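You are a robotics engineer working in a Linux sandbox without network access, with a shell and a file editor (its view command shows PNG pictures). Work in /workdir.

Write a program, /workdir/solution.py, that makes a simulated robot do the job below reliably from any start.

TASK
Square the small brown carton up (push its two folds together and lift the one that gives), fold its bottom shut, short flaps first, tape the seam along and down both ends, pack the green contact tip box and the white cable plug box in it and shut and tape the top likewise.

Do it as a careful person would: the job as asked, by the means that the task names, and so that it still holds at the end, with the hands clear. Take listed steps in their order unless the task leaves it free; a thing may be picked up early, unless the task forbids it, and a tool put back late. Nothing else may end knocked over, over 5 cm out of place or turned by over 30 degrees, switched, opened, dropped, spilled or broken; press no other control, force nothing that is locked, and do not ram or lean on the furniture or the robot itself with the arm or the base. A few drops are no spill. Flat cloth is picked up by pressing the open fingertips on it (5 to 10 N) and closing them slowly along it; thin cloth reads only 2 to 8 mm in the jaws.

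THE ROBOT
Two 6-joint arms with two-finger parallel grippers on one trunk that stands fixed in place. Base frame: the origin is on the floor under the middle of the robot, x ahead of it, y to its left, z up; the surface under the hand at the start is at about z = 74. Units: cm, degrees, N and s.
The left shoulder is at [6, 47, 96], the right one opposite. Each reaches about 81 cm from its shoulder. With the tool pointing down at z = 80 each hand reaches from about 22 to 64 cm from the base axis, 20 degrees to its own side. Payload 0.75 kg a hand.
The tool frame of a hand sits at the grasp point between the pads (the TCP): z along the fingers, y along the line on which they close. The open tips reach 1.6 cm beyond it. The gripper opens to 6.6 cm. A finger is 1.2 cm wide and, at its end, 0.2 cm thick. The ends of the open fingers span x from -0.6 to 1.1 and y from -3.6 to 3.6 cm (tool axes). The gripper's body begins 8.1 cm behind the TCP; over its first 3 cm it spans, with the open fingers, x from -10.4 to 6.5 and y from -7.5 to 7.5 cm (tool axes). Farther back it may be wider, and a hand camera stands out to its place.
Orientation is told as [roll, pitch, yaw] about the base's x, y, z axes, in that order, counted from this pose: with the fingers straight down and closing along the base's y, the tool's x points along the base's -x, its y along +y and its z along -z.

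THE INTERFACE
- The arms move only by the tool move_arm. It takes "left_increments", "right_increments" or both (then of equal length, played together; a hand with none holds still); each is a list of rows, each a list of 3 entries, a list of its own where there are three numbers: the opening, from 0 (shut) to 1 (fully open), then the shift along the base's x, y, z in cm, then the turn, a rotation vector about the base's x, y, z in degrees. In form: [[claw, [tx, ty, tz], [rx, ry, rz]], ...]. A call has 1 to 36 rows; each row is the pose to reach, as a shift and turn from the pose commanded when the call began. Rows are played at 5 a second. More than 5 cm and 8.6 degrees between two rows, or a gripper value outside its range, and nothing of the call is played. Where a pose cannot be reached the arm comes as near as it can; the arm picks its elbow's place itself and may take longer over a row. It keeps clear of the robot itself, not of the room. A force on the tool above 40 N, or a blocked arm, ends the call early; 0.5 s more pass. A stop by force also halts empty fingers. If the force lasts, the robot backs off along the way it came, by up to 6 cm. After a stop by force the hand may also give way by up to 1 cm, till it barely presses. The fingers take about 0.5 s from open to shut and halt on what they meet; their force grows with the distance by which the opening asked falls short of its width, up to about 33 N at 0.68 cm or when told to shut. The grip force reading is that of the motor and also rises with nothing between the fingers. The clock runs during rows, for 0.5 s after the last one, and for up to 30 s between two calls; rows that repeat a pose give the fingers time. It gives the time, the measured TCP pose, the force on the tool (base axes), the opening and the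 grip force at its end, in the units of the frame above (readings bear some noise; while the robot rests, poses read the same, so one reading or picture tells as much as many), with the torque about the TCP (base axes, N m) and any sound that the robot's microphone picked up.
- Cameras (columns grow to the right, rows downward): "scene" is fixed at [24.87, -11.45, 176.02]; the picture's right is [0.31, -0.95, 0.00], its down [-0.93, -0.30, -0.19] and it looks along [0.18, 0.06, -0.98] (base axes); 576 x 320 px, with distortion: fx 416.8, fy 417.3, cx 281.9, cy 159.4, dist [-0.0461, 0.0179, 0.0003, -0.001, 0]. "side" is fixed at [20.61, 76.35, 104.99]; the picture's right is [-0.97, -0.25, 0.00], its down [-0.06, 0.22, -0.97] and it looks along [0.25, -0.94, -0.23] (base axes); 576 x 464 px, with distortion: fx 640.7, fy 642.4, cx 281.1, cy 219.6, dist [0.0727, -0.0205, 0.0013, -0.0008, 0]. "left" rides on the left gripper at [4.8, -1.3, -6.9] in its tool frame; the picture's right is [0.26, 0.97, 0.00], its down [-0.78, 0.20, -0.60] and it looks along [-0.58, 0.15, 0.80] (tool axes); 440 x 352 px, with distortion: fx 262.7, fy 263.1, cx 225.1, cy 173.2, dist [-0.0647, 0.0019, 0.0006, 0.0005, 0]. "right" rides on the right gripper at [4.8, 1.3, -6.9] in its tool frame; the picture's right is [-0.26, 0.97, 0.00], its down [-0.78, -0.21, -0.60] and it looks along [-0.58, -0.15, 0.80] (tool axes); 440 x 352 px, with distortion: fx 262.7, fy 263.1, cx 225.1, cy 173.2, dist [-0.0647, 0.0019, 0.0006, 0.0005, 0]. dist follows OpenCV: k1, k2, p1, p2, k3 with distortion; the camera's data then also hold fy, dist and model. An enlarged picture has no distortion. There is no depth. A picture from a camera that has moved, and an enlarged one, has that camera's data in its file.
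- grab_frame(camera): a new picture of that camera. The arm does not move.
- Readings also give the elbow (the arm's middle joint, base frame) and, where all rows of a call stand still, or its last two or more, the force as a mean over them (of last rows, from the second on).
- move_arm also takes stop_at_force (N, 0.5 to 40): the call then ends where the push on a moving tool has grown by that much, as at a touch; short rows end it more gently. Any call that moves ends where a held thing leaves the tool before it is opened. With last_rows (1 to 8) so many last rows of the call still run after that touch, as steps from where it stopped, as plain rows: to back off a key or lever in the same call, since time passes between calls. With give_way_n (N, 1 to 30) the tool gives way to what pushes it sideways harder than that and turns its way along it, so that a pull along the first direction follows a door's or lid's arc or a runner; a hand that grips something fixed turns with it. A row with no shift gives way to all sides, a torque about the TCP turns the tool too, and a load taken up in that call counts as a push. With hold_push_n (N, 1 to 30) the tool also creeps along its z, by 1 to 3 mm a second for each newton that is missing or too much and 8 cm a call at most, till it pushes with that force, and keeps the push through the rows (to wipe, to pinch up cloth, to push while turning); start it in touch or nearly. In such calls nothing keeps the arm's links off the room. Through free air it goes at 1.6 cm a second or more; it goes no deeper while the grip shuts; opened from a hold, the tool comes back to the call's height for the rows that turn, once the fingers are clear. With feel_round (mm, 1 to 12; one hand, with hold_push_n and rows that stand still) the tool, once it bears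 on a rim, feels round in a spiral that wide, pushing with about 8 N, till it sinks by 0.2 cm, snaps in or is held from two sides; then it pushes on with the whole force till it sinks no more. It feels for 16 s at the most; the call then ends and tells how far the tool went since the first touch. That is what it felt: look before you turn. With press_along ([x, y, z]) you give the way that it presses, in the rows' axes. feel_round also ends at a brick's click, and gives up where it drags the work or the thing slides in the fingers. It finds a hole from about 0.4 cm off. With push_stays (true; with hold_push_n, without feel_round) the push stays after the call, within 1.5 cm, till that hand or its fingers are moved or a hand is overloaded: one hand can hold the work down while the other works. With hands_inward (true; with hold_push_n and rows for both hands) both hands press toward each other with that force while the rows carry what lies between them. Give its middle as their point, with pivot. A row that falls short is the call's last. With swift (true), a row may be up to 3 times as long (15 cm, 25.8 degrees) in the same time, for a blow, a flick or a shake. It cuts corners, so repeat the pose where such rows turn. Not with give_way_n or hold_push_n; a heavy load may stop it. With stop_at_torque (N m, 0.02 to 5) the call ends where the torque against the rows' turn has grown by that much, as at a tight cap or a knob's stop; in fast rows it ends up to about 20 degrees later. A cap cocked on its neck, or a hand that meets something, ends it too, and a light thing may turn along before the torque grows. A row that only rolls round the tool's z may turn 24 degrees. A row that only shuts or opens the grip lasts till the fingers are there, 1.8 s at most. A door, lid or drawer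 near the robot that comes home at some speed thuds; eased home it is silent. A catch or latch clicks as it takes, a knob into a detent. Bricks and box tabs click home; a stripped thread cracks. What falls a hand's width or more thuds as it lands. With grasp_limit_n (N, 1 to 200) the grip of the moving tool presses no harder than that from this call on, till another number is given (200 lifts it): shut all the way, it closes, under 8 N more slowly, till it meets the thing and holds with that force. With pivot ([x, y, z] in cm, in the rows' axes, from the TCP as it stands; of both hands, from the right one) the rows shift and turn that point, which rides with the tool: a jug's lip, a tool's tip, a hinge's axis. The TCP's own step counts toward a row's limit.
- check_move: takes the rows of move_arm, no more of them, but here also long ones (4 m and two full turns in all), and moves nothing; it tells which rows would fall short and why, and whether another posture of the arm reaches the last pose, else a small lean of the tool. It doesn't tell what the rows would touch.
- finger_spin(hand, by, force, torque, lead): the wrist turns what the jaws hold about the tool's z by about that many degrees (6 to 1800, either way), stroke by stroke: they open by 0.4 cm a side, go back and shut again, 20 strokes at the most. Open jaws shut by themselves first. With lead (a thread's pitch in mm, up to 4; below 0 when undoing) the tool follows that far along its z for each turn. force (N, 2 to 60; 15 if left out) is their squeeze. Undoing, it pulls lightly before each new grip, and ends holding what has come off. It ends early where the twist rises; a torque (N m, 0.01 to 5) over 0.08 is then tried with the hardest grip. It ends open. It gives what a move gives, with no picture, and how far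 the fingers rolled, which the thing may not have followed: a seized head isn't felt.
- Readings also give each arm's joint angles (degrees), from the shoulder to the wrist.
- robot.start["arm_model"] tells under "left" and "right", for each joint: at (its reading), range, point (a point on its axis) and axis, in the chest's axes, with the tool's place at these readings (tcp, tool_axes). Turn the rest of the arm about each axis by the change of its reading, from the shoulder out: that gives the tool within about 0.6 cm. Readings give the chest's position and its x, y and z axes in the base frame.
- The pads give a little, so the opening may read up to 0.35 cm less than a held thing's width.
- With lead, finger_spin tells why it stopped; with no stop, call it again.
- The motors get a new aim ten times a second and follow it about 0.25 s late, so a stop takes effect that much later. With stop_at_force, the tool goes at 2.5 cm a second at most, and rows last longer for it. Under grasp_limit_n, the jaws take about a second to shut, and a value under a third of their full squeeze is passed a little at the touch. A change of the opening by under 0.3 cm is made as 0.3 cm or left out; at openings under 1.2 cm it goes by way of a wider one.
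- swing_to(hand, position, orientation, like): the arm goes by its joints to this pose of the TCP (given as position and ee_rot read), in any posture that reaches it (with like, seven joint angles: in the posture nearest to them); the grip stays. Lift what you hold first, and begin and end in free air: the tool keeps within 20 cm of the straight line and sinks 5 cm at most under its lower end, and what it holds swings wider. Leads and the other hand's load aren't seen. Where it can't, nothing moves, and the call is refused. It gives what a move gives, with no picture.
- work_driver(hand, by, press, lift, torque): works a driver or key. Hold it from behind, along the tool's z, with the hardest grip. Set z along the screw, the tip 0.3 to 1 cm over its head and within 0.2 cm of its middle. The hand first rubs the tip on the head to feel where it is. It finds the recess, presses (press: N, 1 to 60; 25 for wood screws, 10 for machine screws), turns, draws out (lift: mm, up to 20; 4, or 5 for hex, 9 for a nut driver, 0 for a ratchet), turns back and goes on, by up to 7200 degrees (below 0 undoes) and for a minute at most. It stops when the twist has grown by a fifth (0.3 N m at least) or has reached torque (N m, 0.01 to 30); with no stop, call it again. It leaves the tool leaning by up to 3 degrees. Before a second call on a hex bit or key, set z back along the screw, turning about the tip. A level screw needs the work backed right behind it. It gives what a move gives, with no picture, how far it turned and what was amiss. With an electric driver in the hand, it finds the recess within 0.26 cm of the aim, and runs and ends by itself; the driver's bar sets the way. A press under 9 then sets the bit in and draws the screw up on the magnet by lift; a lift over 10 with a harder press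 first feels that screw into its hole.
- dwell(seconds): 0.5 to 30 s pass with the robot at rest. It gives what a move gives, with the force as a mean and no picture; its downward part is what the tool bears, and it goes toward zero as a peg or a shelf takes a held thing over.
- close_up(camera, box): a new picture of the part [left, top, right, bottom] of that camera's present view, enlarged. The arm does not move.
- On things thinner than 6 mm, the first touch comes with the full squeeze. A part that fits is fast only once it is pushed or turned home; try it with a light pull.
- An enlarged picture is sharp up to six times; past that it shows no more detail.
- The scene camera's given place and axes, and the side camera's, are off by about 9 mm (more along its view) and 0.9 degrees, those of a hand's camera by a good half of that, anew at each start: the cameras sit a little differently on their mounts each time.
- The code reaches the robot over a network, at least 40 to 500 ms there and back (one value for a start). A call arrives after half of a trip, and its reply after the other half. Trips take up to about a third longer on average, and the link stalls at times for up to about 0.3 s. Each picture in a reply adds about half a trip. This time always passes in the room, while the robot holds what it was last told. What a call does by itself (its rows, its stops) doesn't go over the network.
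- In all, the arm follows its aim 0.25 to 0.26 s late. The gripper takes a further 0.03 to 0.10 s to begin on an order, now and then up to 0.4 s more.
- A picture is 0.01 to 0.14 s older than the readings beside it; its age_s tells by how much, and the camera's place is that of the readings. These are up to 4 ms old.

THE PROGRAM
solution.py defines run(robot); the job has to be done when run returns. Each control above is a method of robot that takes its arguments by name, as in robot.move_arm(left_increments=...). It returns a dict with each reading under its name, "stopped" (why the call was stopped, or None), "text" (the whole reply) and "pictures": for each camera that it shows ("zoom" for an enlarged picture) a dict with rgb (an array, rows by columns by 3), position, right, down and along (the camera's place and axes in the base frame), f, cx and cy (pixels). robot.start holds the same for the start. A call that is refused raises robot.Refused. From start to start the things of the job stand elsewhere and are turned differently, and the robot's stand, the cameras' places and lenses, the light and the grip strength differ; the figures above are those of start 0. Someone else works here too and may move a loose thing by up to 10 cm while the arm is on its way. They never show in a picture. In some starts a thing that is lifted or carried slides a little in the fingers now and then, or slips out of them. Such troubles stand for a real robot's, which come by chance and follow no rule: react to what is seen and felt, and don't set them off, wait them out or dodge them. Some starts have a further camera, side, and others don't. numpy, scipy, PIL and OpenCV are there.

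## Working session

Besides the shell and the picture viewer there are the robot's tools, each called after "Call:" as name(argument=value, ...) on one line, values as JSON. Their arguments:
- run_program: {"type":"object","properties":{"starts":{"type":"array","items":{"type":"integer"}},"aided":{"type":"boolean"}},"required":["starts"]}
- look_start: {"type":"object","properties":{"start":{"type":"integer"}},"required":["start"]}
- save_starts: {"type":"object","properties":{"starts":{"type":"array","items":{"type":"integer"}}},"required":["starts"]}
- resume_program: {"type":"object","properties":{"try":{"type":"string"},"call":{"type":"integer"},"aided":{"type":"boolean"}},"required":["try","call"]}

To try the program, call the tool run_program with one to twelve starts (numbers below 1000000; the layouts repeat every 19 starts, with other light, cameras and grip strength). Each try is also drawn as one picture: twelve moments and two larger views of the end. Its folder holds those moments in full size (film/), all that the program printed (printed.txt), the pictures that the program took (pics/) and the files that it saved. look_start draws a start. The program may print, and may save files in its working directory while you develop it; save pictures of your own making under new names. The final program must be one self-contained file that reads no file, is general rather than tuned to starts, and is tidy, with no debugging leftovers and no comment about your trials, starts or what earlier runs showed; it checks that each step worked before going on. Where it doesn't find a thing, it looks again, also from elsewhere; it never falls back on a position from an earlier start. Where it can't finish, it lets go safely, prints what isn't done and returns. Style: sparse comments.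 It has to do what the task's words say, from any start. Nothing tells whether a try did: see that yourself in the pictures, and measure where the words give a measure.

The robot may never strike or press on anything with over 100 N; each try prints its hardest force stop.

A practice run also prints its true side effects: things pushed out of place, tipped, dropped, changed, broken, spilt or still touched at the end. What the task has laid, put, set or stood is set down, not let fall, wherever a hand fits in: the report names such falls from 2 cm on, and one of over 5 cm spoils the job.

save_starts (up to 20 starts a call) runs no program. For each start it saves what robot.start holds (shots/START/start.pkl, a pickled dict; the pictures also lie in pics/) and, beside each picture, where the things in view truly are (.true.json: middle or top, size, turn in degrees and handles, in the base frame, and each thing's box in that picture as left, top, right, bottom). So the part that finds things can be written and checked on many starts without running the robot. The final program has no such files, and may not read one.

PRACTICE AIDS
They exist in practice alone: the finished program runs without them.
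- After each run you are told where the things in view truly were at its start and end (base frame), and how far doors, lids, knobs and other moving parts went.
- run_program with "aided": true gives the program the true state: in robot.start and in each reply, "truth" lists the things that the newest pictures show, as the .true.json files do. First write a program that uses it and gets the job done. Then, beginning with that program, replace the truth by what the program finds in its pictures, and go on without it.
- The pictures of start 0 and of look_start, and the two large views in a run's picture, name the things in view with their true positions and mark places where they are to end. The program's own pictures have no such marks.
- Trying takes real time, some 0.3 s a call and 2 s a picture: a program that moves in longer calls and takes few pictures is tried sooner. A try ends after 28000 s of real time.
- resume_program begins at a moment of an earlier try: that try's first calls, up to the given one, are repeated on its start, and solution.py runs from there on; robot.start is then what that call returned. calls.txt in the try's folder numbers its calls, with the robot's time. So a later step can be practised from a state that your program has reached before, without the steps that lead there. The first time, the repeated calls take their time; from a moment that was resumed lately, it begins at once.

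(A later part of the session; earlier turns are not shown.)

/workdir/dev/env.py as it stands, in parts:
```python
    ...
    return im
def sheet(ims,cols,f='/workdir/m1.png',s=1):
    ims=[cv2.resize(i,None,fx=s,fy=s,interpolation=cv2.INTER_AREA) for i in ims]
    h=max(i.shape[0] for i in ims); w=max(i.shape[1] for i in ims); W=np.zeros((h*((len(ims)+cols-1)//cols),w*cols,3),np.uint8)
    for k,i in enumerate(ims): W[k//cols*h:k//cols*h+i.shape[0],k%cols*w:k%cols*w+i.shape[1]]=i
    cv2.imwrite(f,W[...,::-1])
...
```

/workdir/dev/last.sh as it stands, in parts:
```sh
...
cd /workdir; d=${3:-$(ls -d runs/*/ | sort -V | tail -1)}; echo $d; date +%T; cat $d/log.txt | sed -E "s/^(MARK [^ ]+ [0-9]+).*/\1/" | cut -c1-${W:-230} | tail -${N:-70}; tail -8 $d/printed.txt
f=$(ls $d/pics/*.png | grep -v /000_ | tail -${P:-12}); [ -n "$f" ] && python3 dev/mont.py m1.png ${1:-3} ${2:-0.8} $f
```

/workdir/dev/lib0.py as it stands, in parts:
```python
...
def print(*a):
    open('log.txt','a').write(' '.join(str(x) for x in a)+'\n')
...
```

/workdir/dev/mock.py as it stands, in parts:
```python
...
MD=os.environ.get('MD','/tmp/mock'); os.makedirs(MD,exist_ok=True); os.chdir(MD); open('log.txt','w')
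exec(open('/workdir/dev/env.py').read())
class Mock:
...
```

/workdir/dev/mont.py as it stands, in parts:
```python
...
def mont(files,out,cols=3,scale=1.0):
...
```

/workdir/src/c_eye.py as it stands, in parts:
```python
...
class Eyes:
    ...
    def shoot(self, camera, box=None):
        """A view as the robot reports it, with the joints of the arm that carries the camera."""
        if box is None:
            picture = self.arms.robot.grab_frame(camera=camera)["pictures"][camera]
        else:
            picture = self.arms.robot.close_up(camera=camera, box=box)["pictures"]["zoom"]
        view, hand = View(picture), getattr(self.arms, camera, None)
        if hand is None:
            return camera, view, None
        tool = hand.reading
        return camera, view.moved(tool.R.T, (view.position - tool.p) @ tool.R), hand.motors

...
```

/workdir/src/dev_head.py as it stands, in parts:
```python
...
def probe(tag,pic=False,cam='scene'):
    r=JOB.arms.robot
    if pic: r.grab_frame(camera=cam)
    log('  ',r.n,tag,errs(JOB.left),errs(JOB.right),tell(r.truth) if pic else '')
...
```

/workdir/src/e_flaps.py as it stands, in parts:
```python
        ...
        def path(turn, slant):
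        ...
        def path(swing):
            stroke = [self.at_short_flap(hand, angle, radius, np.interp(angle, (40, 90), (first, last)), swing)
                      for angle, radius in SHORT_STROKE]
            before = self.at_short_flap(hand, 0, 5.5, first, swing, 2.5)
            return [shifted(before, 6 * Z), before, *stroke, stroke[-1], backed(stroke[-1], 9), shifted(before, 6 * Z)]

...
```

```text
truly, at the start (base frame, cm): small brown carton middle [42.5, -26.7, 74.2], turned -103.0 degrees; green contact tip box middle [38.2, 9.6, 75.7], turned 139.0 degrees; small brown carton inside top [38.2, -25.8, 82.8], turned -103.0 degrees; white cable plug box middle [54.9, 1.2, 76.2], turned -30.0 degrees; small brown carton back bottom flap middle [29.7, -41.3, 75.2], turned to 0.0 degrees (shut 90.0, open 0.0); small brown carton front bottom flap middle [33.4, -24.7, 74.2], turned to 0.0 degrees (shut 90.0, open 0.0); small brown carton left bottom flap middle [34.5, -21.4, 74.9], turned to 0.0 degrees (shut 90.0, open 0.0); small brown carton back wall middle [38.8, -43.3, 75.2], turned to 178.0 degrees (shut 90.0, open 0.0); small brown carton right bottom flap middle [29.3, -44.8, 74.5], turned to -0.0 degrees (shut 90.0, open 0.0); small brown carton left wall middle [43.3, -23.3, 74.9], turned to 2.0 degrees (shut 90.0, open 0.0); small brown carton back top flap middle [48.0, -45.4, 75.2], turned to 0.0 degrees (shut 90.0, open 0.0); folded orange t-shirt middle [51.0, 36.6, 76.9], turned -89.0 degrees; small brown carton front top flap middle [51.7, -28.8, 74.2], turned to 0.0 degrees (shut 90.0, open 0.0); small brown carton left top flap middle [52.1, -25.3, 74.9], turned to 0.0 degrees (shut 90.0, open 0.0); folded orange t-shirt middle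 [51.6, 35.8, 74.9], turned -91.0 degrees
truly, at the end (base frame, cm): small brown carton middle [45.8, -9.3, 87.6], turned 133.0 degrees; green contact tip box middle [33.1, 16.7, 75.7], turned 139.0 degrees; small brown carton inside top [39.4, -15.2, 92.1], turned 133.0 degrees; white cable plug box middle [54.8, 13.9, 76.2], turned -89.0 degrees; small brown carton back bottom flap middle [36.0, -17.9, 92.7], turned to 89.8 degrees (shut 90.0, open 0.0); small brown carton right bottom flap middle [33.9, -9.4, 92.3], turned to 90.0 degrees (shut 90.0, open 0.0); small brown carton back wall middle [32.8, -20.9, 87.6], turned to 91.3 degrees (shut 90.0, open 0.0); small brown carton left bottom flap middle [44.7, -20.8, 92.3], turned to 90.0 degrees (shut 90.0, open 0.0); small brown carton front bottom flap middle [42.6, -12.2, 92.7], turned to 90.3 degrees (shut 90.0, open 0.0); small brown carton right wall middle [31.0, -6.2, 87.6], turned to 88.7 degrees (shut 90.0, open 0.0); small brown carton left wall middle [47.6, -24.0, 87.6], turned to 88.7 degrees (shut 90.0, open 0.0); small brown carton back top flap middle [32.9, -20.8, 78.3], turned to 0.8 degrees (shut 90.0, open 0.0); small brown carton right top flap middle [31.0, -6.2, 78.7], turned to -0.0 degrees (shut 90.0, open 0.0); small brown carton left top flap middle [47.6, -24.0, 78.7], turned to 0.0 degrees (shut 90.0, open 0.0); small brown carton front top flap middle [45.7, -9.4, 78.3], turned to 1.9 degrees (shut 90.0, open 0.0)
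truly, parts that move: small brown carton back bottom flap turns from 90 (shut) to 0 (open) degrees: 0 at the start, -2.5 to 90.3 on the way, 89.8 at the end; small brown carton front bottom flap turns from 90 (shut) to 0 (open) degrees: 0 at the start, -0.5 to 90.3 on the way, 90.3 at the end; small brown carton left bottom flap turns from 90 (shut) to 0 (open) degrees: 0 at the start, 0 to 118.1 on the way, 90 at the end; small brown carton back wall turns from 90 (shut) to 0 (open) degrees: 178 at the start, 45 to 178 on the way, 91.3 at the end; small brown carton right bottom flap turns from 90 (shut) to 0 (open) degrees: -0 at the start, -1 to 118.5 on the way, 90 at the end; small brown carton left wall turns from 90 (shut) to 0 (open) degrees: 2 at the start, 2 to 135 on the way, 88.7 at the end; small brown carton back top flap turns from 90 (shut) to 0 (open) degrees: 0 at the start, -1.1 to 3.9 on the way, 0.8 at the end; small brown carton front top flap turns from 90 (shut) to 0 (open) degrees: 0 at the start, -1.2 to 2.5 on the way, 1.9 at the end
Trying again: a thing slipped out of the fingers.
Trying again: cannot find the tape gun.
Trying again: cannot find the tape gun.
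Trying again: cannot find the tape gun.
Trying again: cannot find the tape gun.
Trying again: cannot find the tape gun.
Trying again: the tape gun is not back in its place.
Trying again: cannot find the tape gun.
Trying again: cannot find the tape gun.
Trying again: cannot find the tape gun.
Trying again: cannot find the tape gun.
Trying again: cannot find the tape gun.
Trying again: cannot find the tape gun.
Trying again: the tape gun is not back in its place.
Trying again: cannot find the tape gun.
Trying again: cannot find the tape gun.
Trying again: cannot find the tape gun.
Trying again: cannot find the tape gun.
Trying again: cannot find the tape gun.
Trying again: cannot find the tape gun.
Trying again: the tape gun is not back in its place.
Trying again: cannot find the tape gun.
Trying again: cannot find the tape gun.
Trying again: cannot find the tape gun.
Trying again: cannot find the tape gun.
Trying again: cannot find the tape gun.
Trying again: cannot find the tape gun.
Trying again: the tape gun is not back in its place.
Trying again: cannot find the tape gun.
Trying again: cannot find the tape gun.
Trying again: cannot find the tape gun.
Trying again: cannot find the tape gun.
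Trying again: cannot find the tape gun.
Trying again: cannot find the tape gun.
Trying again: the tape gun is not back in its place.
Trying again: cannot find the tape gun.
Trying again: cannot find the tape gun.
Trying again: cannot find the tape gun.
Trying again: cannot find the tape gun.
Trying again: cannot find the tape gun.
Trying again: cannot find the tape gun.

start 5: the program ran to its end; ended at 2561 s after 1478 calls; force stops 0; side effects: none; picture: runs/096_start5/film.png
truly, at the start (base frame, cm): green contact tip box middle [41.3, 15.6, 75.7], turned 108.0 degrees; small brown carton inside top [46.5, -16.0, 82.8], turned -90.0 degrees; white cable plug box middle [55.7, 9.4, 76.2], turned -78.0 degrees; small brown carton left bottom flap middle [42.0, -12.5, 74.9], turned to 0.0 degrees (shut 90.0, open 0.0); small brown carton front bottom flap middle [41.6, -16.0, 74.2], turned to 0.0 degrees (shut 90.0, open 0.0); small brown carton back bottom flap middle [41.6, -33.0, 75.2], turned to 0.0 degrees (shut 90.0, open 0.0); small brown carton left wall middle [51.0, -12.5, 74.9], turned to 2.0 degrees (shut 90.0, open 0.0); small brown carton right bottom flap middle [42.0, -36.5, 74.5], turned to -0.0 degrees (shut 90.0, open 0.0); small brown carton back wall middle [51.0, -33.0, 75.2], turned to 178.0 degrees (shut 90.0, open 0.0); small brown carton left top flap middle [60.0, -12.5, 74.9], turned to 0.0 degrees (shut 90.0, open 0.0); small brown carton right wall middle [51.0, -36.5, 74.5], turned to 2.0 degrees (shut 90.0, open 0.0); small brown carton front top flap middle [60.4, -16.0, 74.2], turned to 0.0 degrees (shut 90.0, open 0.0)
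truly, at the end (base frame, cm): small brown carton middle [47.7, -9.8, 87.6], turned 131.0 degrees; green contact tip box middle [39.0, 23.1, 75.7], turned 107.0 degrees; small brown carton inside top [41.1, -15.5, 92.1], turned 131.0 degrees; white cable plug box middle [57.0, 13.9, 76.2], turned -78.0 degrees; small brown carton back bottom flap middle [37.5, -18.0, 92.7], turned to 89.7 degrees (shut 90.0, open 0.0); small brown carton back wall middle [34.3, -20.8, 87.6], turned to 91.7 degrees (shut 90.0, open 0.0); small brown carton right bottom flap middle [35.7, -9.4, 92.3], turned to 90.0 degrees (shut 90.0, open 0.0); small brown carton left bottom flap middle [46.2, -21.2, 92.3], turned to 90.0 degrees (shut 90.0, open 0.0); small brown carton front bottom flap middle [44.4, -12.6, 92.7], turned to 90.3 degrees (shut 90.0, open 0.0); small brown carton right wall middle [33.0, -6.1, 87.6], turned to 88.3 degrees (shut 90.0, open 0.0); small brown carton left wall middle [49.0, -24.5, 87.6], turned to 88.3 degrees (shut 90.0, open 0.0); small brown carton back top flap middle [34.7, -20.4, 78.3], turned to 7.2 degrees (shut 90.0, open 0.0); small brown carton right top flap middle [33.0, -6.1, 78.6], turned to 0.0 degrees (shut 90.0, open 0.0); small brown carton left top flap middle [49.0, -24.5, 78.6], turned to 0.2 degrees (shut 90.0, open 0.0); small brown carton front top flap middle [47.8, -9.7, 78.3], turned to -1.2 degrees (shut 90.0, open 0.0); red tape gun middle [46.3, -40.4, 78.9], turned 130.0 degrees
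truly, parts that move: small brown carton left bottom flap turns from 90 (shut) to 0 (open) degrees: 0 at the start, 0 to 117.9 on the way, 90 at the end; small brown carton front bottom flap turns from 90 (shut) to 0 (open) degrees: 0 at the start, 0 to 90.3 on the way, 90.3 at the end; small brown carton back bottom flap turns from 90 (shut) to 0 (open) degrees: 0 at the start, -3.3 to 90.3 on the way, 89.7 at the end; small brown carton left wall turns from 90 (shut) to 0 (open) degrees: 2 at the start, 2 to 135 on the way, 88.3 at the end; small brown carton right bottom flap turns from 90 (shut) to 0 (open) degrees: -0 at the start, -0 to 118.8 on the way, 90 at the end; small brown carton back wall turns from 90 (shut) to 0 (open) degrees: 178 at the start, 45 to 178 on the way, 91.7 at the end; small brown carton left top flap turns from 90 (shut) to 0 (open) degrees: 0 at the start, 0 to 0.2 on the way, 0.2 at the end; small brown carton right wall turns from 90 (shut) to 0 (open) degrees: 2 at the start, 2 to 135 on the way, 88.3 at the end
Trying again: the tape gun does not sit well in the hand.
Trying again: the tape gun does not sit well in the hand.
Trying again: the tape gun does not sit well in the hand.
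Trying again: the tape gun does not sit well in the hand.
Trying again: the seam is not taped all along.
Trying again: a thing slipped out of the fingers.
Trying again: the tape gun does not sit well in the hand.
Trying again: the tape gun does not sit well in the hand.
Trying again: the tape gun does not sit well in the hand.
Trying again: the tape gun does not sit well in the hand.
Trying again: a thing slipped out of the fingers.
Trying again: cannot find the tape gun.
Trying again: cannot find the tape gun.
Trying again: cannot find the tape gun.
Trying again: cannot find the tape gun.
Trying again: cannot find the tape gun.
Trying again: the tape gun is not back in its place.
Trying again: cannot find the tape gun.
Trying again: cannot find the tape gun.
Trying again: cannot find the tape gun.
Trying again: cannot find the tape gun.
Trying again: cannot find the tape gun.
Trying again: cannot find the tape gun.
Trying again: the tape gun is not back in its place.
Trying again: cannot find the tape gun.
Trying again: cannot find the tape gun.
Trying again: cannot find the tape gun.
Trying again: cannot find the tape gun.
Trying again: cannot find the tape gun.
Trying again: cannot find the tape gun.
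Trying again: the tape gun is not back in its place.
Trying again: cannot find the tape gun.
Trying again: cannot find the tape gun.
Trying again: cannot find the tape gun.
Trying again: cannot find the tape gun.
Trying again: cannot find the tape gun.
Trying again: cannot find the tape gun.
Trying again: the tape gun is not back in its place.
Trying again: cannot find the tape gun.
Trying again: cannot find the tape gun.
Trying again: cannot find the tape gun.
Trying again: cannot find the tape gun.
Trying again: cannot find the tape gun.
Trying again: cannot find the tape gun.

start 6: the program ran to its end; ended at 3423 s after 1839 calls; force stops 6, the hardest at 42 N; side effects: sp carton back top is still touched; sp carton front top is still touched; picture: runs/096_start6/film.png
truly, at the start (base frame, cm): small brown carton middle [52.7, -16.5, 74.2], turned -105.0 degrees; green contact tip box middle [38.6, 15.8, 75.7], turned 153.0 degrees; small brown carton inside top [48.4, -15.3, 82.8], turned -105.0 degrees; white cable plug box middle [54.5, 16.6, 76.2], turned -166.0 degrees; small brown carton back bottom flap middle [39.2, -30.5, 75.2], turned to 0.0 degrees (shut 90.0, open 0.0); small brown carton right bottom flap middle [38.7, -34.0, 74.5], turned to -0.0 degrees (shut 90.0, open 0.0); small brown carton front bottom flap middle [43.7, -14.1, 74.2], turned to 0.0 degrees (shut 90.0, open 0.0); small brown carton left bottom flap middle [45.0, -10.8, 74.9], turned to 0.0 degrees (shut 90.0, open 0.0); small brown carton back wall middle [48.3, -32.9, 75.2], turned to 178.0 degrees (shut 90.0, open 0.0); small brown carton left wall middle [53.6, -13.1, 74.9], turned to 2.0 degrees (shut 90.0, open 0.0); small brown carton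 back top flap middle [57.4, -35.4, 75.2], turned to 0.0 degrees (shut 90.0, open 0.0); small brown carton front top flap middle [61.8, -19.0, 74.2], turned to 0.0 degrees (shut 90.0, open 0.0); small brown carton left top flap middle [62.3, -15.5, 74.9], turned to 0.0 degrees (shut 90.0, open 0.0); folded orange t-shirt middle [51.0, 41.6, 76.9], turned -89.0 degrees; folded orange t-shirt middle [51.6, 40.8, 74.9], turned -91.0 degrees
truly, at the end (base frame, cm): small brown carton middle [32.8, -21.6, 79.2], turned 133.0 degrees; green contact tip box middle [43.3, -12.9, 76.5], turned 129.0 degrees; small brown carton inside top [39.1, -15.6, 74.8], turned 133.0 degrees; white cable plug box middle [37.1, -18.5, 77.0], turned 133.0 degrees; small brown carton back top flap middle [42.2, -12.5, 84.6], turned to 85.6 degrees (shut 90.0, open 0.0); small brown carton left top flap middle [44.5, -21.3, 83.9], turned to 90.0 degrees (shut 90.0, open 0.0); small brown carton right top flap middle [33.7, -9.8, 83.9], turned to 90.0 degrees (shut 90.0, open 0.0); small brown carton front top flap middle [36.0, -18.6, 84.3], turned to 90.3 degrees (shut 90.0, open 0.0); small brown carton back wall middle [45.3, -9.5, 79.2], turned to 90.6 degrees (shut 90.0, open 0.0); small brown carton left wall middle [47.5, -24.4, 79.2], turned to 89.4 degrees (shut 90.0, open 0.0); small brown carton right wall middle [30.7, -6.7, 79.2], turned to 89.4 degrees (shut 90.0, open 0.0); small brown carton left bottom flap middle [44.5, -21.3, 74.5], turned to 89.8 degrees (shut 90.0, open 0.0); small brown carton back bottom flap middle [42.2, -12.5, 74.2], turned to 90.0 degrees (shut 90.0, open 0.0); small brown carton right bottom flap middle [33.7, -9.8, 74.5], turned to 89.8 degrees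 (shut 90.0, open 0.0); small brown carton front bottom flap middle [36.0, -18.6, 74.2], turned to 90.0 degrees (shut 90.0, open 0.0); carton leaflet middle [80.6, -23.5, 87.3], turned -97.0 degrees
truly, parts that move: small brown carton back bottom flap turns from 90 (shut) to 0 (open) degrees: 0 at the start, -3.2 to 90.3 on the way, 90 at the end; small brown carton right bottom flap turns from 90 (shut) to 0 (open) degrees: -0 at the start, -0.7 to 117 on the way, 89.8 at the end; small brown carton front bottom flap turns from 90 (shut) to 0 (open) degrees: 0 at the start, -0.3 to 90.3 on the way, 90 at the end; small brown carton left bottom flap turns from 90 (shut) to 0 (open) degrees: 0 at the start, 0 to 118.9 on the way, 89.8 at the end; small brown carton back wall turns from 90 (shut) to 0 (open) degrees: 178 at the start, 45 to 178 on the way, 90.6 at the end; small brown carton left wall turns from 90 (shut) to 0 (open) degrees: 2 at the start, 2 to 135 on the way, 89.4 at the end; small brown carton back top flap turns from 90 (shut) to 0 (open) degrees: 0 at the start, -2.4 to 90.3 on the way, 85.6 at the end; small brown carton front top flap turns from 90 (shut) to 0 (open) degrees: 0 at the start, -2.9 to 90.3 on the way, 90.3 at the end
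Trying again: the seam is not taped all along.
Trying again: the seam is not taped all along.
Trying again: a thing slipped out of the fingers.
Trying again: the arm was stopped: stopped in row 2 (right hand): the force on the tool passed its limit at 42 N (the readings are from after the stop); the commanded pose is now the measured one.
Trying again: the arm was stopped: stopped in row 15 (left hand): the force on the tool passed its limit at 40 N (the readings are from after the stop); the commanded pose is now the measured one.
Trying again: the arm was stopped: stopped in row 15 (left hand): the force on the tool passed its limit at 40 N (the readings are from after the stop); the commanded pose is now the measured one.
Trying again: the arm was stopped: stopped in row 14 (left hand): the force on the tool passed its limit at 40 N (the readings are from after the stop); the commanded pose is now the measured one.
Trying again: the arm was stopped: stopped in row 15 (left hand): the force on the tool passed its limit at 40 N (the readings are from after the stop); the commanded pose is now the measured one.

start 7: the program ran to its end; ended at 1663 s after 828 calls; force stops 0; side effects: none; picture: runs/096_start7/film.png
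truly, at the start (base frame, cm): green contact tip box middle [42.8, 25.3, 75.7], turned 3.0 degrees; small brown carton inside top [38.3, -13.9, 82.8], turned -75.0 degrees; white cable plug box middle [55.4, 13.8, 76.2], turned 111.0 degrees; small brown carton front bottom flap middle [33.5, -15.1, 74.2], turned to 0.0 degrees (shut 90.0, open 0.0); small brown carton left bottom flap middle [33.0, -11.7, 74.9], turned to 0.0 degrees (shut 90.0, open 0.0); small brown carton left wall middle [41.7, -9.3, 74.9], turned to 2.0 degrees (shut 90.0, open 0.0); small brown carton back bottom flap middle [37.9, -31.6, 75.2], turned to 0.0 degrees (shut 90.0, open 0.0); small brown carton back wall middle [47.0, -29.2, 75.2], turned to 178.0 degrees (shut 90.0, open 0.0); small brown carton left top flap middle [50.4, -7.0, 74.9], turned to 0.0 degrees (shut 90.0, open 0.0); small brown carton front top flap middle [51.7, -10.3, 74.2], turned to 0.0 degrees (shut 90.0, open 0.0); small brown carton right bottom flap middle [39.2, -34.9, 74.5], turned to -0.0 degrees (shut 90.0, open 0.0); small brown carton right wall middle [47.9, -32.6, 74.5], turned to 2.0 degrees (shut 90.0, open 0.0); small brown carton back top flap middle [56.0, -26.7, 75.2], turned to 0.0 degrees (shut 90.0, open 0.0); folded orange t-shirt middle [51.0, 51.6, 76.9], turned -89.0 degrees; folded orange t-shirt middle [51.6, 50.8, 74.9], turned -91.0 degrees; red tape gun middle [53.2, -48.1, 76.9], turned 10.0 degrees
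truly, at the end (base frame, cm): small brown carton middle [32.4, -22.6, 79.2], turned 131.0 degrees; green contact tip box middle [42.4, -14.3, 76.5], turned -48.0 degrees; small brown carton inside top [38.9, -16.9, 74.8], turned 131.0 degrees; white cable plug box middle [36.8, -19.9, 77.0], turned 130.0 degrees; folded orange t-shirt middle [51.0, 51.6, 76.9], turned -89.0 degrees; folded orange t-shirt middle [51.6, 50.8, 74.9], turned -91.0 degrees; small brown carton front top flap middle [35.6, -19.7, 84.3], turned to 90.2 degrees (shut 90.0, open 0.0)
truly, parts that move: small brown carton front bottom flap turns from 90 (shut) to 0 (open) degrees: 0 at the start, 0 to 90.3 on the way, 90 at the end; small brown carton left bottom flap turns from 90 (shut) to 0 (open) degrees: 0 at the start, 0 to 119.6 on the way, 89.7 at the end; small brown carton left wall turns from 90 (shut) to 0 (open) degrees: 2 at the start, 2 to 135 on the way, 88.8 at the end; small brown carton back bottom flap turns from 90 (shut) to 0 (open) degrees: 0 at the start, -5.9 to 90.3 on the way, 90 at the end; small brown carton back wall turns from 90 (shut) to 0 (open) degrees: 178 at the start, 45 to 178 on the way, 91.2 at the end; small brown carton left top flap turns from 90 (shut) to 0 (open) degrees: 0 at the start, 0 to 117.4 on the way, 90 at the end; small brown carton front top flap turns from 90 (shut) to 0 (open) degrees: 0 at the start, -1.4 to 90.3 on the way, 90.2 at the end; small brown carton right bottom flap turns from 90 (shut) to 0 (open) degrees: -0 at the start, -0 to 117.8 on the way, 89.7 at the end
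Trying again: cannot find the carton.

start 9: the program ran to its end; ended at 635 s after 345 calls; force stops 0; side effects: none; picture: runs/096_start9/film.png
truly, at the start (base frame, cm): green contact tip box middle [40.5, 10.5, 75.7], turned 66.0 degrees; small brown carton inside top [43.4, -14.3, 82.8], turned -79.0 degrees; white cable plug box middle [58.4, 18.2, 76.2], turned 133.0 degrees; small brown carton back bottom flap middle [41.9, -31.9, 75.2], turned to 0.0 degrees (shut 90.0, open 0.0); small brown carton back wall middle [51.1, -30.0, 75.2], turned to 178.0 degrees (shut 90.0, open 0.0); small brown carton right bottom flap middle [43.0, -35.3, 74.5], turned to -0.0 degrees (shut 90.0, open 0.0); small brown carton right wall middle [51.8, -33.5, 74.5], turned to 2.0 degrees (shut 90.0, open 0.0); small brown carton front bottom flap middle [38.6, -15.2, 74.2], turned to 0.0 degrees (shut 90.0, open 0.0); small brown carton back top flap middle [60.3, -28.2, 75.2], turned to 0.0 degrees (shut 90.0, open 0.0); small brown carton left bottom flap middle [38.2, -11.7, 74.9], turned to 0.0 degrees (shut 90.0, open 0.0); small brown carton left wall middle [47.1, -9.9, 74.9], turned to 2.0 degrees (shut 90.0, open 0.0); small brown carton right top flap middle [60.7, -31.7, 74.5], turned to -0.0 degrees (shut 90.0, open 0.0); small brown carton front top flap middle [57.0, -11.5, 74.2], turned to 0.0 degrees (shut 90.0, open 0.0); small brown carton left top flap middle [55.9, -8.1, 74.9], turned to 0.0 degrees (shut 90.0, open 0.0); folded orange t-shirt middle [56.0, 46.6, 76.9], turned -89.0 degrees; folded orange t-shirt middle [56.6, 45.8, 74.9], turned -91.0 degrees
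truly, at the end (base frame, cm): small brown carton middle [35.5, -4.5, 87.6], turned -171.0 degrees; green contact tip box middle [38.4, 22.3, 75.7], turned 61.0 degrees; small brown carton inside top [36.8, -13.1, 92.1], turned -171.0 degrees; white cable plug box middle [58.4, 18.2, 76.2], turned 133.0 degrees; small brown carton back bottom flap middle [37.3, -21.9, 97.0], turned to -1.3 degrees (shut 90.0, open 0.0); small brown carton right bottom flap middle [28.1, -14.7, 94.4], turned to 61.8 degrees (shut 90.0, open 0.0); small brown carton back wall middle [37.3, -21.8, 87.6], turned to 93.2 degrees (shut 90.0, open 0.0); small brown carton front bottom flap middle [35.5, -4.6, 97.0], turned to 0.8 degrees (shut 90.0, open 0.0); small brown carton right wall middle [24.3, -15.1, 87.6], turned to 86.8 degrees (shut 90.0, open 0.0); small brown carton left bottom flap middle [48.3, -11.3, 96.6], turned to 0.8 degrees (shut 90.0, open 0.0); small brown carton left wall middle [48.4, -11.3, 87.6], turned to 86.8 degrees (shut 90.0, open 0.0); small brown carton back top flap middle [37.3, -21.7, 78.3], turned to 0.7 degrees (shut 90.0, open 0.0); small brown carton right top flap middle [24.4, -15.0, 78.7], turned to 1.2 degrees (shut 90.0, open 0.0); small brown carton front top flap middle [35.5, -4.6, 78.3], turned to 0.4 degrees (shut 90.0, open 0.0); small brown carton left top flap middle [48.4, -11.3, 78.7], turned to 0.0 degrees (shut 90.0, open 0.0)
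truly, parts that move: small brown carton back bottom flap turns from 90 (shut) to 0 (open) degrees: 0 at the start, -2.7 to 0.9 on the way, -1.3 at the end; small brown carton back wall turns from 90 (shut) to 0 (open) degrees: 178 at the start, 45 to 178 on the way, 93.2 at the end; small brown carton right bottom flap turns from 90 (shut) to 0 (open) degrees: -0 at the start, -0.5 to 116.9 on the way, 61.8 at the end; small brown carton right wall turns from 90 (shut) to 0 (open) degrees: 2 at the start, 2 to 135 on the way, 86.8 at the end; small brown carton front bottom flap turns from 90 (shut) to 0 (open) degrees: 0 at the start, -1.4 to 0.8 on the way, 0.8 at the end; small brown carton back top flap turns from 90 (shut) to 0 (open) degrees: 0 at the start, -1.8 to 0.7 on the way, 0.7 at the end; small brown carton left bottom flap turns from 90 (shut) to 0 (open) degrees: 0 at the start, 0 to 0.8 on the way, 0.8 at the end; small brown carton left wall turns from 90 (shut) to 0 (open) degrees: 2 at the start, 2 to 135 on the way, 86.8 at the end
Trying again: cannot find the carton.
Trying again: cannot find the carton.
Trying again: cannot find the carton.
Trying again: cannot find the carton.
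Trying again: cannot find the carton.

start 11: the program ran to its end; ended at 570 s after 370 calls; force stops 0; side effects: sp carton back bottom is still touched; sp carton front bottom is still touched; sp gun is still touched; picture: runs/096_start11/film.png
truly, at the start (base frame, cm): small brown carton middle [36.2, -7.4, 74.2], turned -84.0 degrees; green contact tip box middle [37.4, 21.5, 75.7], turned 102.0 degrees; small brown carton inside top [31.7, -7.8, 82.8], turned -84.0 degrees; white cable plug box middle [49.2, 14.2, 76.2], turned -141.0 degrees; small brown carton back wall middle [37.9, -24.3, 75.2], turned to 178.0 degrees (shut 90.0, open 0.0); small brown carton back top flap middle [47.2, -23.4, 75.2], turned to 0.0 degrees (shut 90.0, open 0.0); small brown carton right wall middle [38.2, -27.8, 74.5], turned to 2.0 degrees (shut 90.0, open 0.0); small brown carton left wall middle [35.8, -3.9, 74.9], turned to 2.0 degrees (shut 90.0, open 0.0); small brown carton back bottom flap middle [28.5, -25.2, 75.2], turned to 0.0 degrees (shut 90.0, open 0.0); small brown carton front top flap middle [45.5, -6.5, 74.2], turned to 0.0 degrees (shut 90.0, open 0.0); small brown carton right top flap middle [47.2, -26.9, 74.5], turned to -0.0 degrees (shut 90.0, open 0.0); small brown carton left top flap middle [44.8, -3.0, 74.9], turned to 0.0 degrees (shut 90.0, open 0.0); small brown carton front bottom flap middle [26.8, -8.3, 74.2], turned to 0.0 degrees (shut 90.0, open 0.0); small brown carton right bottom flap middle [29.3, -28.7, 74.5], turned to -0.0 degrees (shut 90.0, open 0.0); small brown carton left bottom flap middle [26.9, -4.8, 74.9], turned to 0.0 degrees (shut 90.0, open 0.0); carton leaflet middle [71.0, -21.0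, 87.3], turned -90.0 degrees
truly, at the end (base frame, cm): small brown carton middle [44.1, -11.3, 87.6], turned 133.0 degrees; green contact tip box middle [37.4, 21.5, 75.7], turned 102.0 degrees; small brown carton inside top [37.8, -17.3, 92.0], turned 133.0 degrees; white cable plug box middle [52.0, 22.2, 76.2], turned 175.0 degrees; small brown carton front bottom flap middle [41.0, -14.3, 92.6], turned to 90.2 degrees (shut 90.0, open 0.0); small brown carton right bottom flap middle [32.2, -11.5, 92.2], turned to 90.0 degrees (shut 90.0, open 0.0); red tape gun middle [45.2, -54.7, 76.9], turned 1.0 degrees; small brown carton back bottom flap middle [34.4, -20.0, 92.6], turned to 90.3 degrees (shut 90.0, open 0.0); small brown carton left bottom flap middle [43.1, -22.8, 92.2], turned to 90.0 degrees (shut 90.0, open 0.0); small brown carton right wall middle [29.3, -8.2, 87.6], turned to 88.5 degrees (shut 90.0, open 0.0); small brown carton back wall middle [31.2, -22.9, 87.5], turned to 91.5 degrees (shut 90.0, open 0.0); small brown carton left wall middle [46.0, -26.0, 87.6], turned to 88.5 degrees (shut 90.0, open 0.0); small brown carton front top flap middle [44.6, -10.9, 78.2], turned to -7.9 degrees (shut 90.0, open 0.0); small brown carton right top flap middle [29.4, -8.2, 78.6], turned to -0.0 degrees (shut 90.0, open 0.0); small brown carton back top flap middle [31.8, -22.4, 78.2], turned to 9.9 degrees (shut 90.0, open 0.0); small brown carton left top flap middle [46.1, -26.0, 78.6], turned to 0.0 degrees (shut 90.0, open 0.0)
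truly, parts that move: small brown carton back wall turns from 90 (shut) to 0 (open) degrees: 178 at the start, 45 to 178 on the way, 91.5 at the end; small brown carton back top flap turns from 90 (shut) to 0 (open) degrees: 0 at the start, -2.6 to 9.9 on the way, 9.9 at the end; small brown carton right wall turns from 90 (shut) to 0 (open) degrees: 2 at the start, 2 to 135 on the way, 88.5 at the end; small brown carton left wall turns from 90 (shut) to 0 (open) degrees: 2 at the start, 2 to 135 on the way, 88.5 at the end; small brown carton back bottom flap turns from 90 (shut) to 0 (open) degrees: 0 at the start, -2.7 to 90.3 on the way, 90.3 at the end; small brown carton front top flap turns from 90 (shut) to 0 (open) degrees: 0 at the start, -7.9 to 3.6 on the way, -7.9 at the end; small brown carton right top flap turns from 90 (shut) to 0 (open) degrees: -0 at the start, -0 to -0 on the way, -0 at the end; small brown carton left top flap turns from 90 (shut) to 0 (open) degrees: 0 at the start, 0 to 0 on the way, 0 at the end
Trying again: cannot find the carton.

start 13: the program ran to its end; ended at 6774 s after 3415 calls; force stops 0; side effects: none; picture: runs/096_start13/film.png
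truly, at the start (base frame, cm): small brown carton middle [49.5, -30.1, 74.2], turned -82.0 degrees; green contact tip box middle [37.1, -3.1, 75.7], turned -113.0 degrees; small brown carton inside top [45.1, -30.7, 82.8], turned -82.0 degrees; white cable plug box middle [55.0, 2.5, 76.2], turned -81.0 degrees; small brown carton back bottom flap middle [42.6, -48.2, 75.2], turned to 0.0 degrees (shut 90.0, open 0.0); small brown carton right bottom flap middle [43.5, -51.6, 74.5], turned to -0.0 degrees (shut 90.0, open 0.0); small brown carton front bottom flap middle [40.2, -31.4, 74.2], turned to 0.0 degrees (shut 90.0, open 0.0); small brown carton back wall middle [51.9, -46.9, 75.2], turned to 178.0 degrees (shut 90.0, open 0.0); small brown carton left bottom flap middle [40.1, -27.9, 74.9], turned to 0.0 degrees (shut 90.0, open 0.0); small brown carton left wall middle [49.0, -26.6, 74.9], turned to 2.0 degrees (shut 90.0, open 0.0); folded orange t-shirt middle [51.0, 31.6, 76.9], turned -89.0 degrees; small brown carton back top flap middle [61.2, -45.6, 75.2], turned to 0.0 degrees (shut 90.0, open 0.0); folded orange t-shirt middle [51.6, 30.8, 74.9], turned -91.0 degrees; small brown carton front top flap middle [58.8, -28.7, 74.2], turned to 0.0 degrees (shut 90.0, open 0.0); small brown carton left top flap middle [57.9, -25.3, 74.9], turned to 0.0 degrees (shut 90.0, open 0.0); red tape gun middle [48.5, -68.5, 76.9], turned -7.0 degrees
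truly, at the end (base frame, cm): small brown carton middle [43.6, -11.6, 87.6], turned 131.0 degrees; green contact tip box middle [32.1, 14.1, 75.7], turned -42.0 degrees; small brown carton inside top [37.1, -17.3, 92.1], turned 131.0 degrees; white cable plug box middle [55.5, 11.0, 77.0], turned -59.0 degrees; small brown carton back wall middle [30.3, -22.8, 87.6], turned to 91.3 degrees (shut 90.0, open 0.0); small brown carton back bottom flap middle [33.6, -19.9, 92.7], turned to 89.5 degrees (shut 90.0, open 0.0); small brown carton left bottom flap middle [42.2, -23.1, 92.3], turned to 90.0 degrees (shut 90.0, open 0.0); small brown carton left wall middle [45.0, -26.4, 87.6], turned to 88.7 degrees (shut 90.0, open 0.0); red tape gun middle [48.4, -68.6, 76.9], turned -7.0 degrees
truly, parts that move: small brown carton back bottom flap turns from 90 (shut) to 0 (open) degrees: 0 at the start, -2.5 to 90.3 on the way, 89.5 at the end; small brown carton right bottom flap turns from 90 (shut) to 0 (open) degrees: -0 at the start, -0.9 to 117.3 on the way, 90 at the end; small brown carton front bottom flap turns from 90 (shut) to 0 (open) degrees: 0 at the start, -0.6 to 90.3 on the way, 90.3 at the end; small brown carton back wall turns from 90 (shut) to 0 (open) degrees: 178 at the start, 45 to 178 on the way, 91.3 at the end; small brown carton left bottom flap turns from 90 (shut) to 0 (open) degrees: 0 at the start, 0 to 120.1 on the way, 90 at the end; small brown carton left wall turns from 90 (shut) to 0 (open) degrees: 2 at the start, 2 to 135 on the way, 88.7 at the end; small brown carton back top flap turns from 90 (shut) to 0 (open) degrees: 0 at the start, -1.9 to 18.5 on the way, 6.4 at the end; small brown carton front top flap turns from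 90 (shut) to 0 (open) degrees: 0 at the start, -18.9 to 3 on the way, -8.4 at the end
Trying again: the tape gun does not sit well in the hand.
Trying again: the seam is not taped all along.
Trying again: the tape gun does not sit well in the hand.
Trying again: the seam is not taped all along.
Trying again: the seam is not taped all along.
Trying again: the seam is not taped all along.
Trying again: the tape gun does not sit well in the hand.
Trying again: the seam is not taped all along.
```

```bash
cd /workdir; for s in 0 7 2 13; do echo == $s; grep "  tape \|^MARK\|FAILED\|snap\|hold\|RETRY" runs/096_start$s/log.txt | sed -n '/MARK shut_flaps /,$p' | cut -c1-130 | head -$([ $s = 0 -o $s = 7 ] && echo 24 || echo 16); done
```

```text
== 0
MARK shut_flaps 437
  hold [ 0.92  0.07 -0.24] [0.25 0.98 0.33] 0.75
  >> 518 heard: snap
  tape [0.13 0.15 0.17 0.2  0.22 0.24 0.25 0.26 0.28 0.28 0.29 0.3 ]
  tape [0.16 0.18 0.22]
  tape [0.33 0.32 0.33]
MARK tape 546
MARK turn_upright 593
MARK pack 648
MARK shut_flapsT 741
  hold [ 2.85 -0.09 -0.47] [0.21 0.98 0.36] 0.75
  >> 761 heard: rip, snap, rip
  >> 765 heard: snap, rip, snap, rip
  >> 820 heard: snap, rip
  >> 822 heard: snap
  tape [0.13 0.14 0.17 0.19 0.21 0.23 0.24 0.25 0.27 0.28 0.29 0.3 ]
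  tape [0.25 0.24 0.24]
  tape [0.33 0.33 0.32]
MARK tapeT 850
== 7
MARK shut_flaps 320
  hold [ 6.99 -0.45 -0.6 ] [0.72 0.84 0.27] 0.64
  >> 402 heard: snap
  tape [0.   0.   0.2  0.22 0.23 0.24 0.25 0.26 0.27 0.28 0.29 0.3 ]
  tape [0.22 0.22 0.23]
  tape [-0. -0.  0.]
  hold [ 3.95 -0.71 -0.75] [0.45 0.76 0.24] 0.64
  >> 499 heard: snap
  tape [0.19 0.19 0.2  0.21 0.23 0.24 0.25 0.26 0.28 0.28 0.29 0.3 ]
  tape [0.22 0.21 0.24]
  tape [0.35 0.34 0.34]
MARK tape 525
MARK turn_upright 573
MARK pack 627
MARK shut_flapsT 716
  hold [ 4.17 -0.09  0.95] [0.64 1.   0.43] 0.50
  hold [-0.16 -0.55 -0.72] [0.73 0.74 0.42] 0.71
  >> 801 heard: snap
  tape [0.18 0.18 0.2  0.21 0.23 0.24 0.25 0.26 0.27 0.28 0.29 0.29]
  tape [0.27 0.26 0.25]
  tape [0.34 0.32 0.32]
MARK tapeT 828
== 2
MARK shut_flaps 302
  hold [12.1  -0.11 -0.79] [0.21 0.98 0.2 ] 0.92
  >> 382 heard: snap
  tape [0.29 0.3  0.29 0.3  0.3  0.3  0.29 0.29 0.29 0.28 0.28 0.27]
  tape [0.23 0.23 0.24]
  tape [-0.01  0.    0.01]
  hold [10.66 -0.09 -0.61] [0.21 0.98 0.19] 0.69
  tape [0.29 0.29 0.29 0.3  0.3  0.3  0.3  0.29 0.29 0.28 0.28 0.27]
  tape [0.23 0.23 0.23]
  tape [-0.    0.    0.01]
  hold [12.17 -0.09 -0.3 ] [0.22 0.98 0.19] 0.92
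  >> 512 heard: snap
  tape [0.3  0.29 0.29 0.3  0.29 0.3  0.3  0.3  0.29 0.28 0.27 0.27]
  tape [0.24 0.23]
  tape [-0.01  0.32]
  hold [ 8.62 -0.15 -0.57] [0.21 0.99 0.19] 0.57
== 13
MARK shut_flaps 296
  hold [13.23  0.01  0.21] [0.83 1.   1.54] 0.50
  hold [14.47 -0.53 -0.02] [0.3  0.87 0.71] 0.89
  >> 380 heard: snap
  tape [-0.    0.    0.02  0.04  0.07  0.09  0.12  0.14  0.16  0.18  0.2   0.22]
  tape [0.25 0.26 0.27]
  tape [-0. -0. -0.]
  hold [ 5.58 -0.01  0.08] [0.4 1.  2. ] 0.50
  hold [ 7.71 -0.13 -0.5 ] [0.43 0.92 0.79] 0.50
  hold [ 9.19 -0.46 -0.12] [0.32 0.62 1.57] 0.83
  RETRY the tape gun does not sit well in the hand tape>lay_tape>bring_gun
  tape [-0.    0.    0.02  0.04  0.07  0.09  0.12  0.14  0.16  0.18  0.2   0.22]
  tape [0.25 0.26 0.27]
  tape [-0. -0.  0.]
  hold [10.99  0.01  0.41] [0.73 1.   1.81] 0.50
  hold [13.2  -0.43  0.03] [0.33 0.9  0.74] 0.88
```

```bash
cd /workdir && sed -n '/MARK shut_flaps /,$p' runs/096_start2/log.txt | grep "roller\|>>\|tilt\|anchor" | sed 's/np.float64//g; s/  */ /g' | cut -c1-150 | head -58
```

```text
 tilt 0 19.54
 tilt 0 23.10
 320 (15.5, -5) roller [15.8 0.2 -4.7] dev [-1. 13. 1.] e [ 0. -0. -0.] w 2.17 c [ 39.2 -15.8 133. ]
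 322 ((13.5, -5), 0.0, array([0., 0., 0.])) roller [13.9 0.2 -4.5] dev [-1. 12. 3.] e [-0.2 0.3 0.2] w 2.20 c [ 39.2 -15.8 133. ]
 >> 323 heard: rip
 324 ((13.5, -5), (0.3), array([-0. , -0. , -0.1])) roller [13.7 0.2 -4.5] dev [-1. 12. 3.] e [-0.3 0.2 0.4] w 2.23 c [ 39.2 -15.8 133. ]
 326 ((13.5, -3.1), (0.6), array([-0. , -0. , -0.3])) roller [13.9 0.2 -2.9] dev [-1. 12. 4.] e [-0.3 0.2 0.3] w 2.23 c [ 39.1 -15.8 133. ]
 >> 327 heard: rip
 328 ((13.5, -1.3), (0.8), array([-0. , -0. , -0.3])) roller [14. 0.4 -1. ] dev [-0. 13. 5.] e [-0.2 0.2 0.3] w 2.26 c [ 39.1 -15.8 133. ]
 330 ((13.5, -1.3), (0.8), array([ 0. , 0. , -0.3])) roller [13.8 0.4 -0.9] dev [-0. 13. 5.] e [-0.3 0.2 0.4] w 2.26 c [ 39.2 -15.8 133. ]
 332 (11.2, 2.5) roller [11.6 0.5 2.8] dev [-0. 13. 1.] e [ 0. -0. 0.1] w 2.20 c [ 39.2 -15.8 133. ]
 >> 333 heard: rip
 334 (((10.8), 1.5), 0.0, array([0., 0., 0.])) roller [10.7 -0. 1.7] dev [-0. 12. 1.] e [-0.2 0.1 -0. ] w 2.20 c [ 39.2 -15.7 133. ]
 336 (((10.8), 1.5), (0.0), array([ 0.1, -0.1, 0. ])) roller [10.6 -0.1 1.8] dev [-1. 12. 1.] e [-0.3 0.2 -0. ] w 2.17 c [ 39.2 -15.7 133. ]
 >> 337 heard: rip
 338 (((8.854545454545455), 1.5), (0.1), array([ 0.2, -0.3, 0. ])) roller [ 9. -0.1 1.8] dev [-1. 12. 0.] e [-0.2 0.1 0. ] w 2.17 c [ 39.2 -15.7 133. 
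 >> 339 heard: rip
 340 (((6.90909090909091), 1.5), (0.0), array([ 0.2, -0.2, 0. ])) roller [ 6.9 -0.1 1.8] dev [-0. 12. 0.] e [-0.2 0. 0. ] w 2.17 c [ 39.2 -15.7 133. ]
 >> 341 heard: rip
 342 (((4.963636363636365), 1.5), (0.0), array([ 0.2, -0.2, 0. ])) roller [ 5.1 -0.3 1.8] dev [-1. 12. 1.] e [-0.2 0.1 -0.1] w 2.17 c [ 39.2 -15.7 133
 344 (((4.963636363636365), 1.5), (0.1), array([ 0.2, -0.2, 0. ])) roller [ 4.9 -0.2 1.8] dev [-1. 11. 0.] e [-0.2 0. 0. ] w 2.17 c [ 39.2 -15.7 133. 
 349 anchor F l[ 2. -2. 29.] r[ 2. -1. 5.] l[ 0.12 -0.07 -0.37] r[-0.27 0.07 0.02] W89.3 backB:90 backT:2 c:[45.6, -9.9, 87.6] y133.0 t90 frontB:90 le
 >> 350 heard: rip
 351 (((3.0181818181818194), 1.5), 0.0, array([0., 0., 0.])) roller [ 2.5 -0.3 1.8] dev [-0. 11. -0.] e [-0.2 0.2 -0.2] w 2.17 c [ 39.2 -15.7 133. ]
 353 (((3.0181818181818194), 1.5), (0.2), array([ 0.1, -0.1, 0. ])) roller [ 2.5 -0.3 1.7] dev [-1. 11. 0.] e [-0.3 0.2 -0. ] w 2.17 c [ 39.2 -15.7 13
 >> 354 heard: rip
 355 (((1.072727272727274), 1.5), (0.1), array([ 0.3, -0.4, 0. ])) roller [ 1.1 -0.3 1.7] dev [-1. 11. 0.] e [-0.1 0.1 -0. ] w 2.17 c [ 39.2 -15.7 133
 >> 356 heard: rip
 357 (((-0.8727272727272712), 1.5), (0.1), array([ 0.2, -0.3, 0. ])) roller [-0.9 -0.3 1.7] dev [-1. 11. -0.] e [-0.1 0.1 -0. ] w 2.17 c [ 39.2 -15.7 
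 >> 358 heard: rip
 359 (((-2.8181818181818166), 1.5), (0.1), array([ 0.2, -0.3, 0. ])) roller [-2.9 -0.5 1.7] dev [-1. 11. -0.] e [-0.2 0. 0. ] w 2.17 c [ 39.2 -15.7 13
 >> 360 heard: rip
 361 (((-4.763636363636362), 1.5), (0.1), array([ 0.1, -0.2, 0. ])) roller [-5. -0.3 1.7] dev [-0. 11. 0.] e [-0. 0.2 -0. ] w 2.17 c [ 39.3 -15.7 133.
 >> 362 heard: rip
 363 (((-6.709090909090907), 1.5), (0.1), array([ 0.1, -0.3, 0. ])) roller [-6.8 -0.4 1.7] dev [-1. 12. 0.] e [-0. 0.1 0. ] w 2.17 c [ 39.3 -15.7 133.
 >> 364 heard: rip
 365 (((-8.654545454545453), 1.5), (0.1), array([ 0.1, -0.2, 0. ])) roller [-8.9 -0.4 1.7] dev [-1. 11. -0.] e [-0.1 0.2 -0. ] w 2.17 c [ 39.3 -15.6 1
 >> 366 heard: rip
 367 (((-10.6), 1.5), (0.1), array([ 0.1, -0.3, 0. ])) roller [-10.6 -0.3 1.7] dev [-1. 11. 0.] e [-0. 0.2 -0. ] w 2.17 c [ 39.3 -15.6 133. ]
 369 (((-10.6), 1.5), (0.2), array([ 0.1, -0.3, 0. ])) roller [-10.6 -0.3 1.7] dev [-1. 12. 0.] e [-0.1 0.1 0. ] w 2.17 c [ 39.3 -15.6 133. ]
 371 (-14.3, -0.2) roller [-14.9 -0.3 0.5] dev [-0. 12. 0.] e [-0.2 -0.1 0.7] w 2.20 c [ 39.3 -15.6 133. ]
 373 ((-13.5, -0.3), 0.0, array([0., 0., 0.])) roller [-13.7 -0.4 -0.9] dev [-1. 12. -1.] e [ 0.4 -0.2 -0.6] w 2.20 c [ 39.3 -15.6 133. ]
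 375 ((-13.5, -0.3), (0.4), array([0.1, 0.1, 0.3])) roller [-13.7 -0.4 -1. ] dev [-0. 12. -3.] e [ 0.3 -0.1 -0.6] w 2.23 c [ 39.3 -15.6 133. ]
 377 ((-13.5, -2.4), (0.7), array([0.1, 0.1, 0.5])) roller [-13.5 -0.1 -3.1] dev [-1. 13. -3.] e [ 0.3 -0.2 -0.5] w 2.23 c [ 39.3 -15.6 133. ]
 379 ((-13.5, -4.4), (0.8), array([0.1, 0.1, 0.5])) roller [-13.6 0.1 -4.8] dev [-1. 13. -4.] e [ 0.3 -0.3 -0.1] w 2.26 c [ 39.3 -15.6 133. ]
 381 ((-13.5, -4.4), (0.8), array([0.1, 0.1, 0.4])) roller [-13.6 0. -5. ] dev [-1. 13. -4.] e [ 0.4 -0.3 -0.1] w 2.26 c [ 39.3 -15.6 133. ]
 >> 382 heard: snap
 383 (-19, 5) roller [-21. 0. 5.2] dev [-1. 12. -4.] e [-0.1 0.3 0.1] w 2.26 c [ 39.3 -15.6 133. ]
 tilt 0 19.54
 tilt 0 24.20
 424 anchor F l[ 1. -1. 27.] r[ 2. -1. -6.] l[-0.3 -0.28 -0.3 ] r[-0.05 0.1 0.57] W89.3 backB:90 c:[45.7, -9.9, 87.6] y133.0 t90 frontB:90 leftB:90 ri
 426 (15.5, -5) roller [15.7 0.2 -4.7] dev [-1. 11. 1.] e [-0. 0. 0.] w 2.17 c [ 39.3 -15.7 133. ]
 428 (13.5, -1.3) roller [16.3 -0. -1.1] dev [-1. 12. 1.] e [ 0. -0.2 0.2] w 2.17 c [ 39.3 -15.7 133. ]
 430 (11.2, 2.5) roller [11.4 0.4 3. ] dev [-0. 12. 0.] e [ 0.1 -0. 0.2] w 2.17 c [ 39.3 -15.7 133. ]
 432 ((4.963636363636365), 1.5) roller [5.9 0.1 4.4] dev [-1. 11. 1.] e [-0. -0. 0.1] w 2.17 c [ 39.3 -15.7 133. ]
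 434 ((-10.6), 1.5) roller [-9.8 0.2 4.8] dev [ 0. 12. 0.] e [ 0. -0.1 0.4] w 2.17 c [ 39.3 -15.7 133. ]
 436 (-14.3, -0.2) roller [-14.9 0. 0.1] dev [-0. 12. 0.] e [-0.2 -0.2 0.3] w 2.17 c [ 39.3 -15.7 133. ]
 438 ((-13.5, -0.3), 0.3, array([0., 0., 0.])) roller [-13.6 -0. -1. ] dev [-1. 12. -2.] e [ 0.2 -0.3 -0.5] w 2.23 c [ 39.3 -15.7 133. ]
```

```bash
cd /workdir && cat > dev/pic.py <<'EOF'
#!/usr/bin/env python3
"""pic.py RUN_START n... : montage of pictures taken by the calls numbered n (as in the log); C=cols S=scale"""
import sys,os,re,glob
sys.path.insert(0,'/workdir/dev'); from mont import mont
d='/workdir/runs/'+sys.argv[1].replace('/','_start')
calls=[l for l in open(d+'/calls.txt')]
pics=sorted((f for f in glob.glob(d+'/pics/*.png') if not os.path.basename(f).startswith('000')),key=lambda f:int(os.path.basename(f).split('_')[0]))
shots=[int(l.split()[0].rstrip(':')) for l in calls if 'grab_frame' in l or 'close_up' in l]
if os.environ.get('V'): print(len(pics),len(shots),calls[:3])
files=[pics[min(range(len(shots)),key=lambda i:abs(shots[i]-int(n)))] for n in sys.argv[2:]]
mont(files,'/workdir/m1.png',int(os.environ.get('C',3)),float(os.environ.get('S',.7)))
EOF
chmod +x dev/pic.py; V=1 dev/pic.py 096/13 400; sed -n '/MARK shut_flaps /,$p' runs/096_start13/log.txt | grep -B1 -A3 "  tape " | head -8 | cut -c1-120
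```

```text
1323 1323 ['1 3.7 s move_arm\n', '2 4.7 s swing_to\n', '3 5.6 s swing_to\n']
  see 398 carto 1 [ 38.7 -16.3 -47.7   1.5  90.   90.   90. ] [-0.2 -0.4  0.3]
  tape [-0.    0.    0.02  0.04  0.07  0.09  0.12  0.14  0.16  0.18  0.2   0.22]
  tape [0.25 0.26 0.27]
  tape [-0. -0. -0.]
  see 408 tape  1 [ 52.  -68.3  -8.2] [-0.3 -0.2 -0.2]
   411 gun l[-0.23 -0.24 -0.14] r[ 0.19  0.15 -0.24] c:[45.5, -10.3, 87.6] y132.0 t90
  see 413 carto 1 [ 38.6 -16.3 -47.7   1.6  90.   90.   90. ] [-0.4 -0.2  0.3]
--
```

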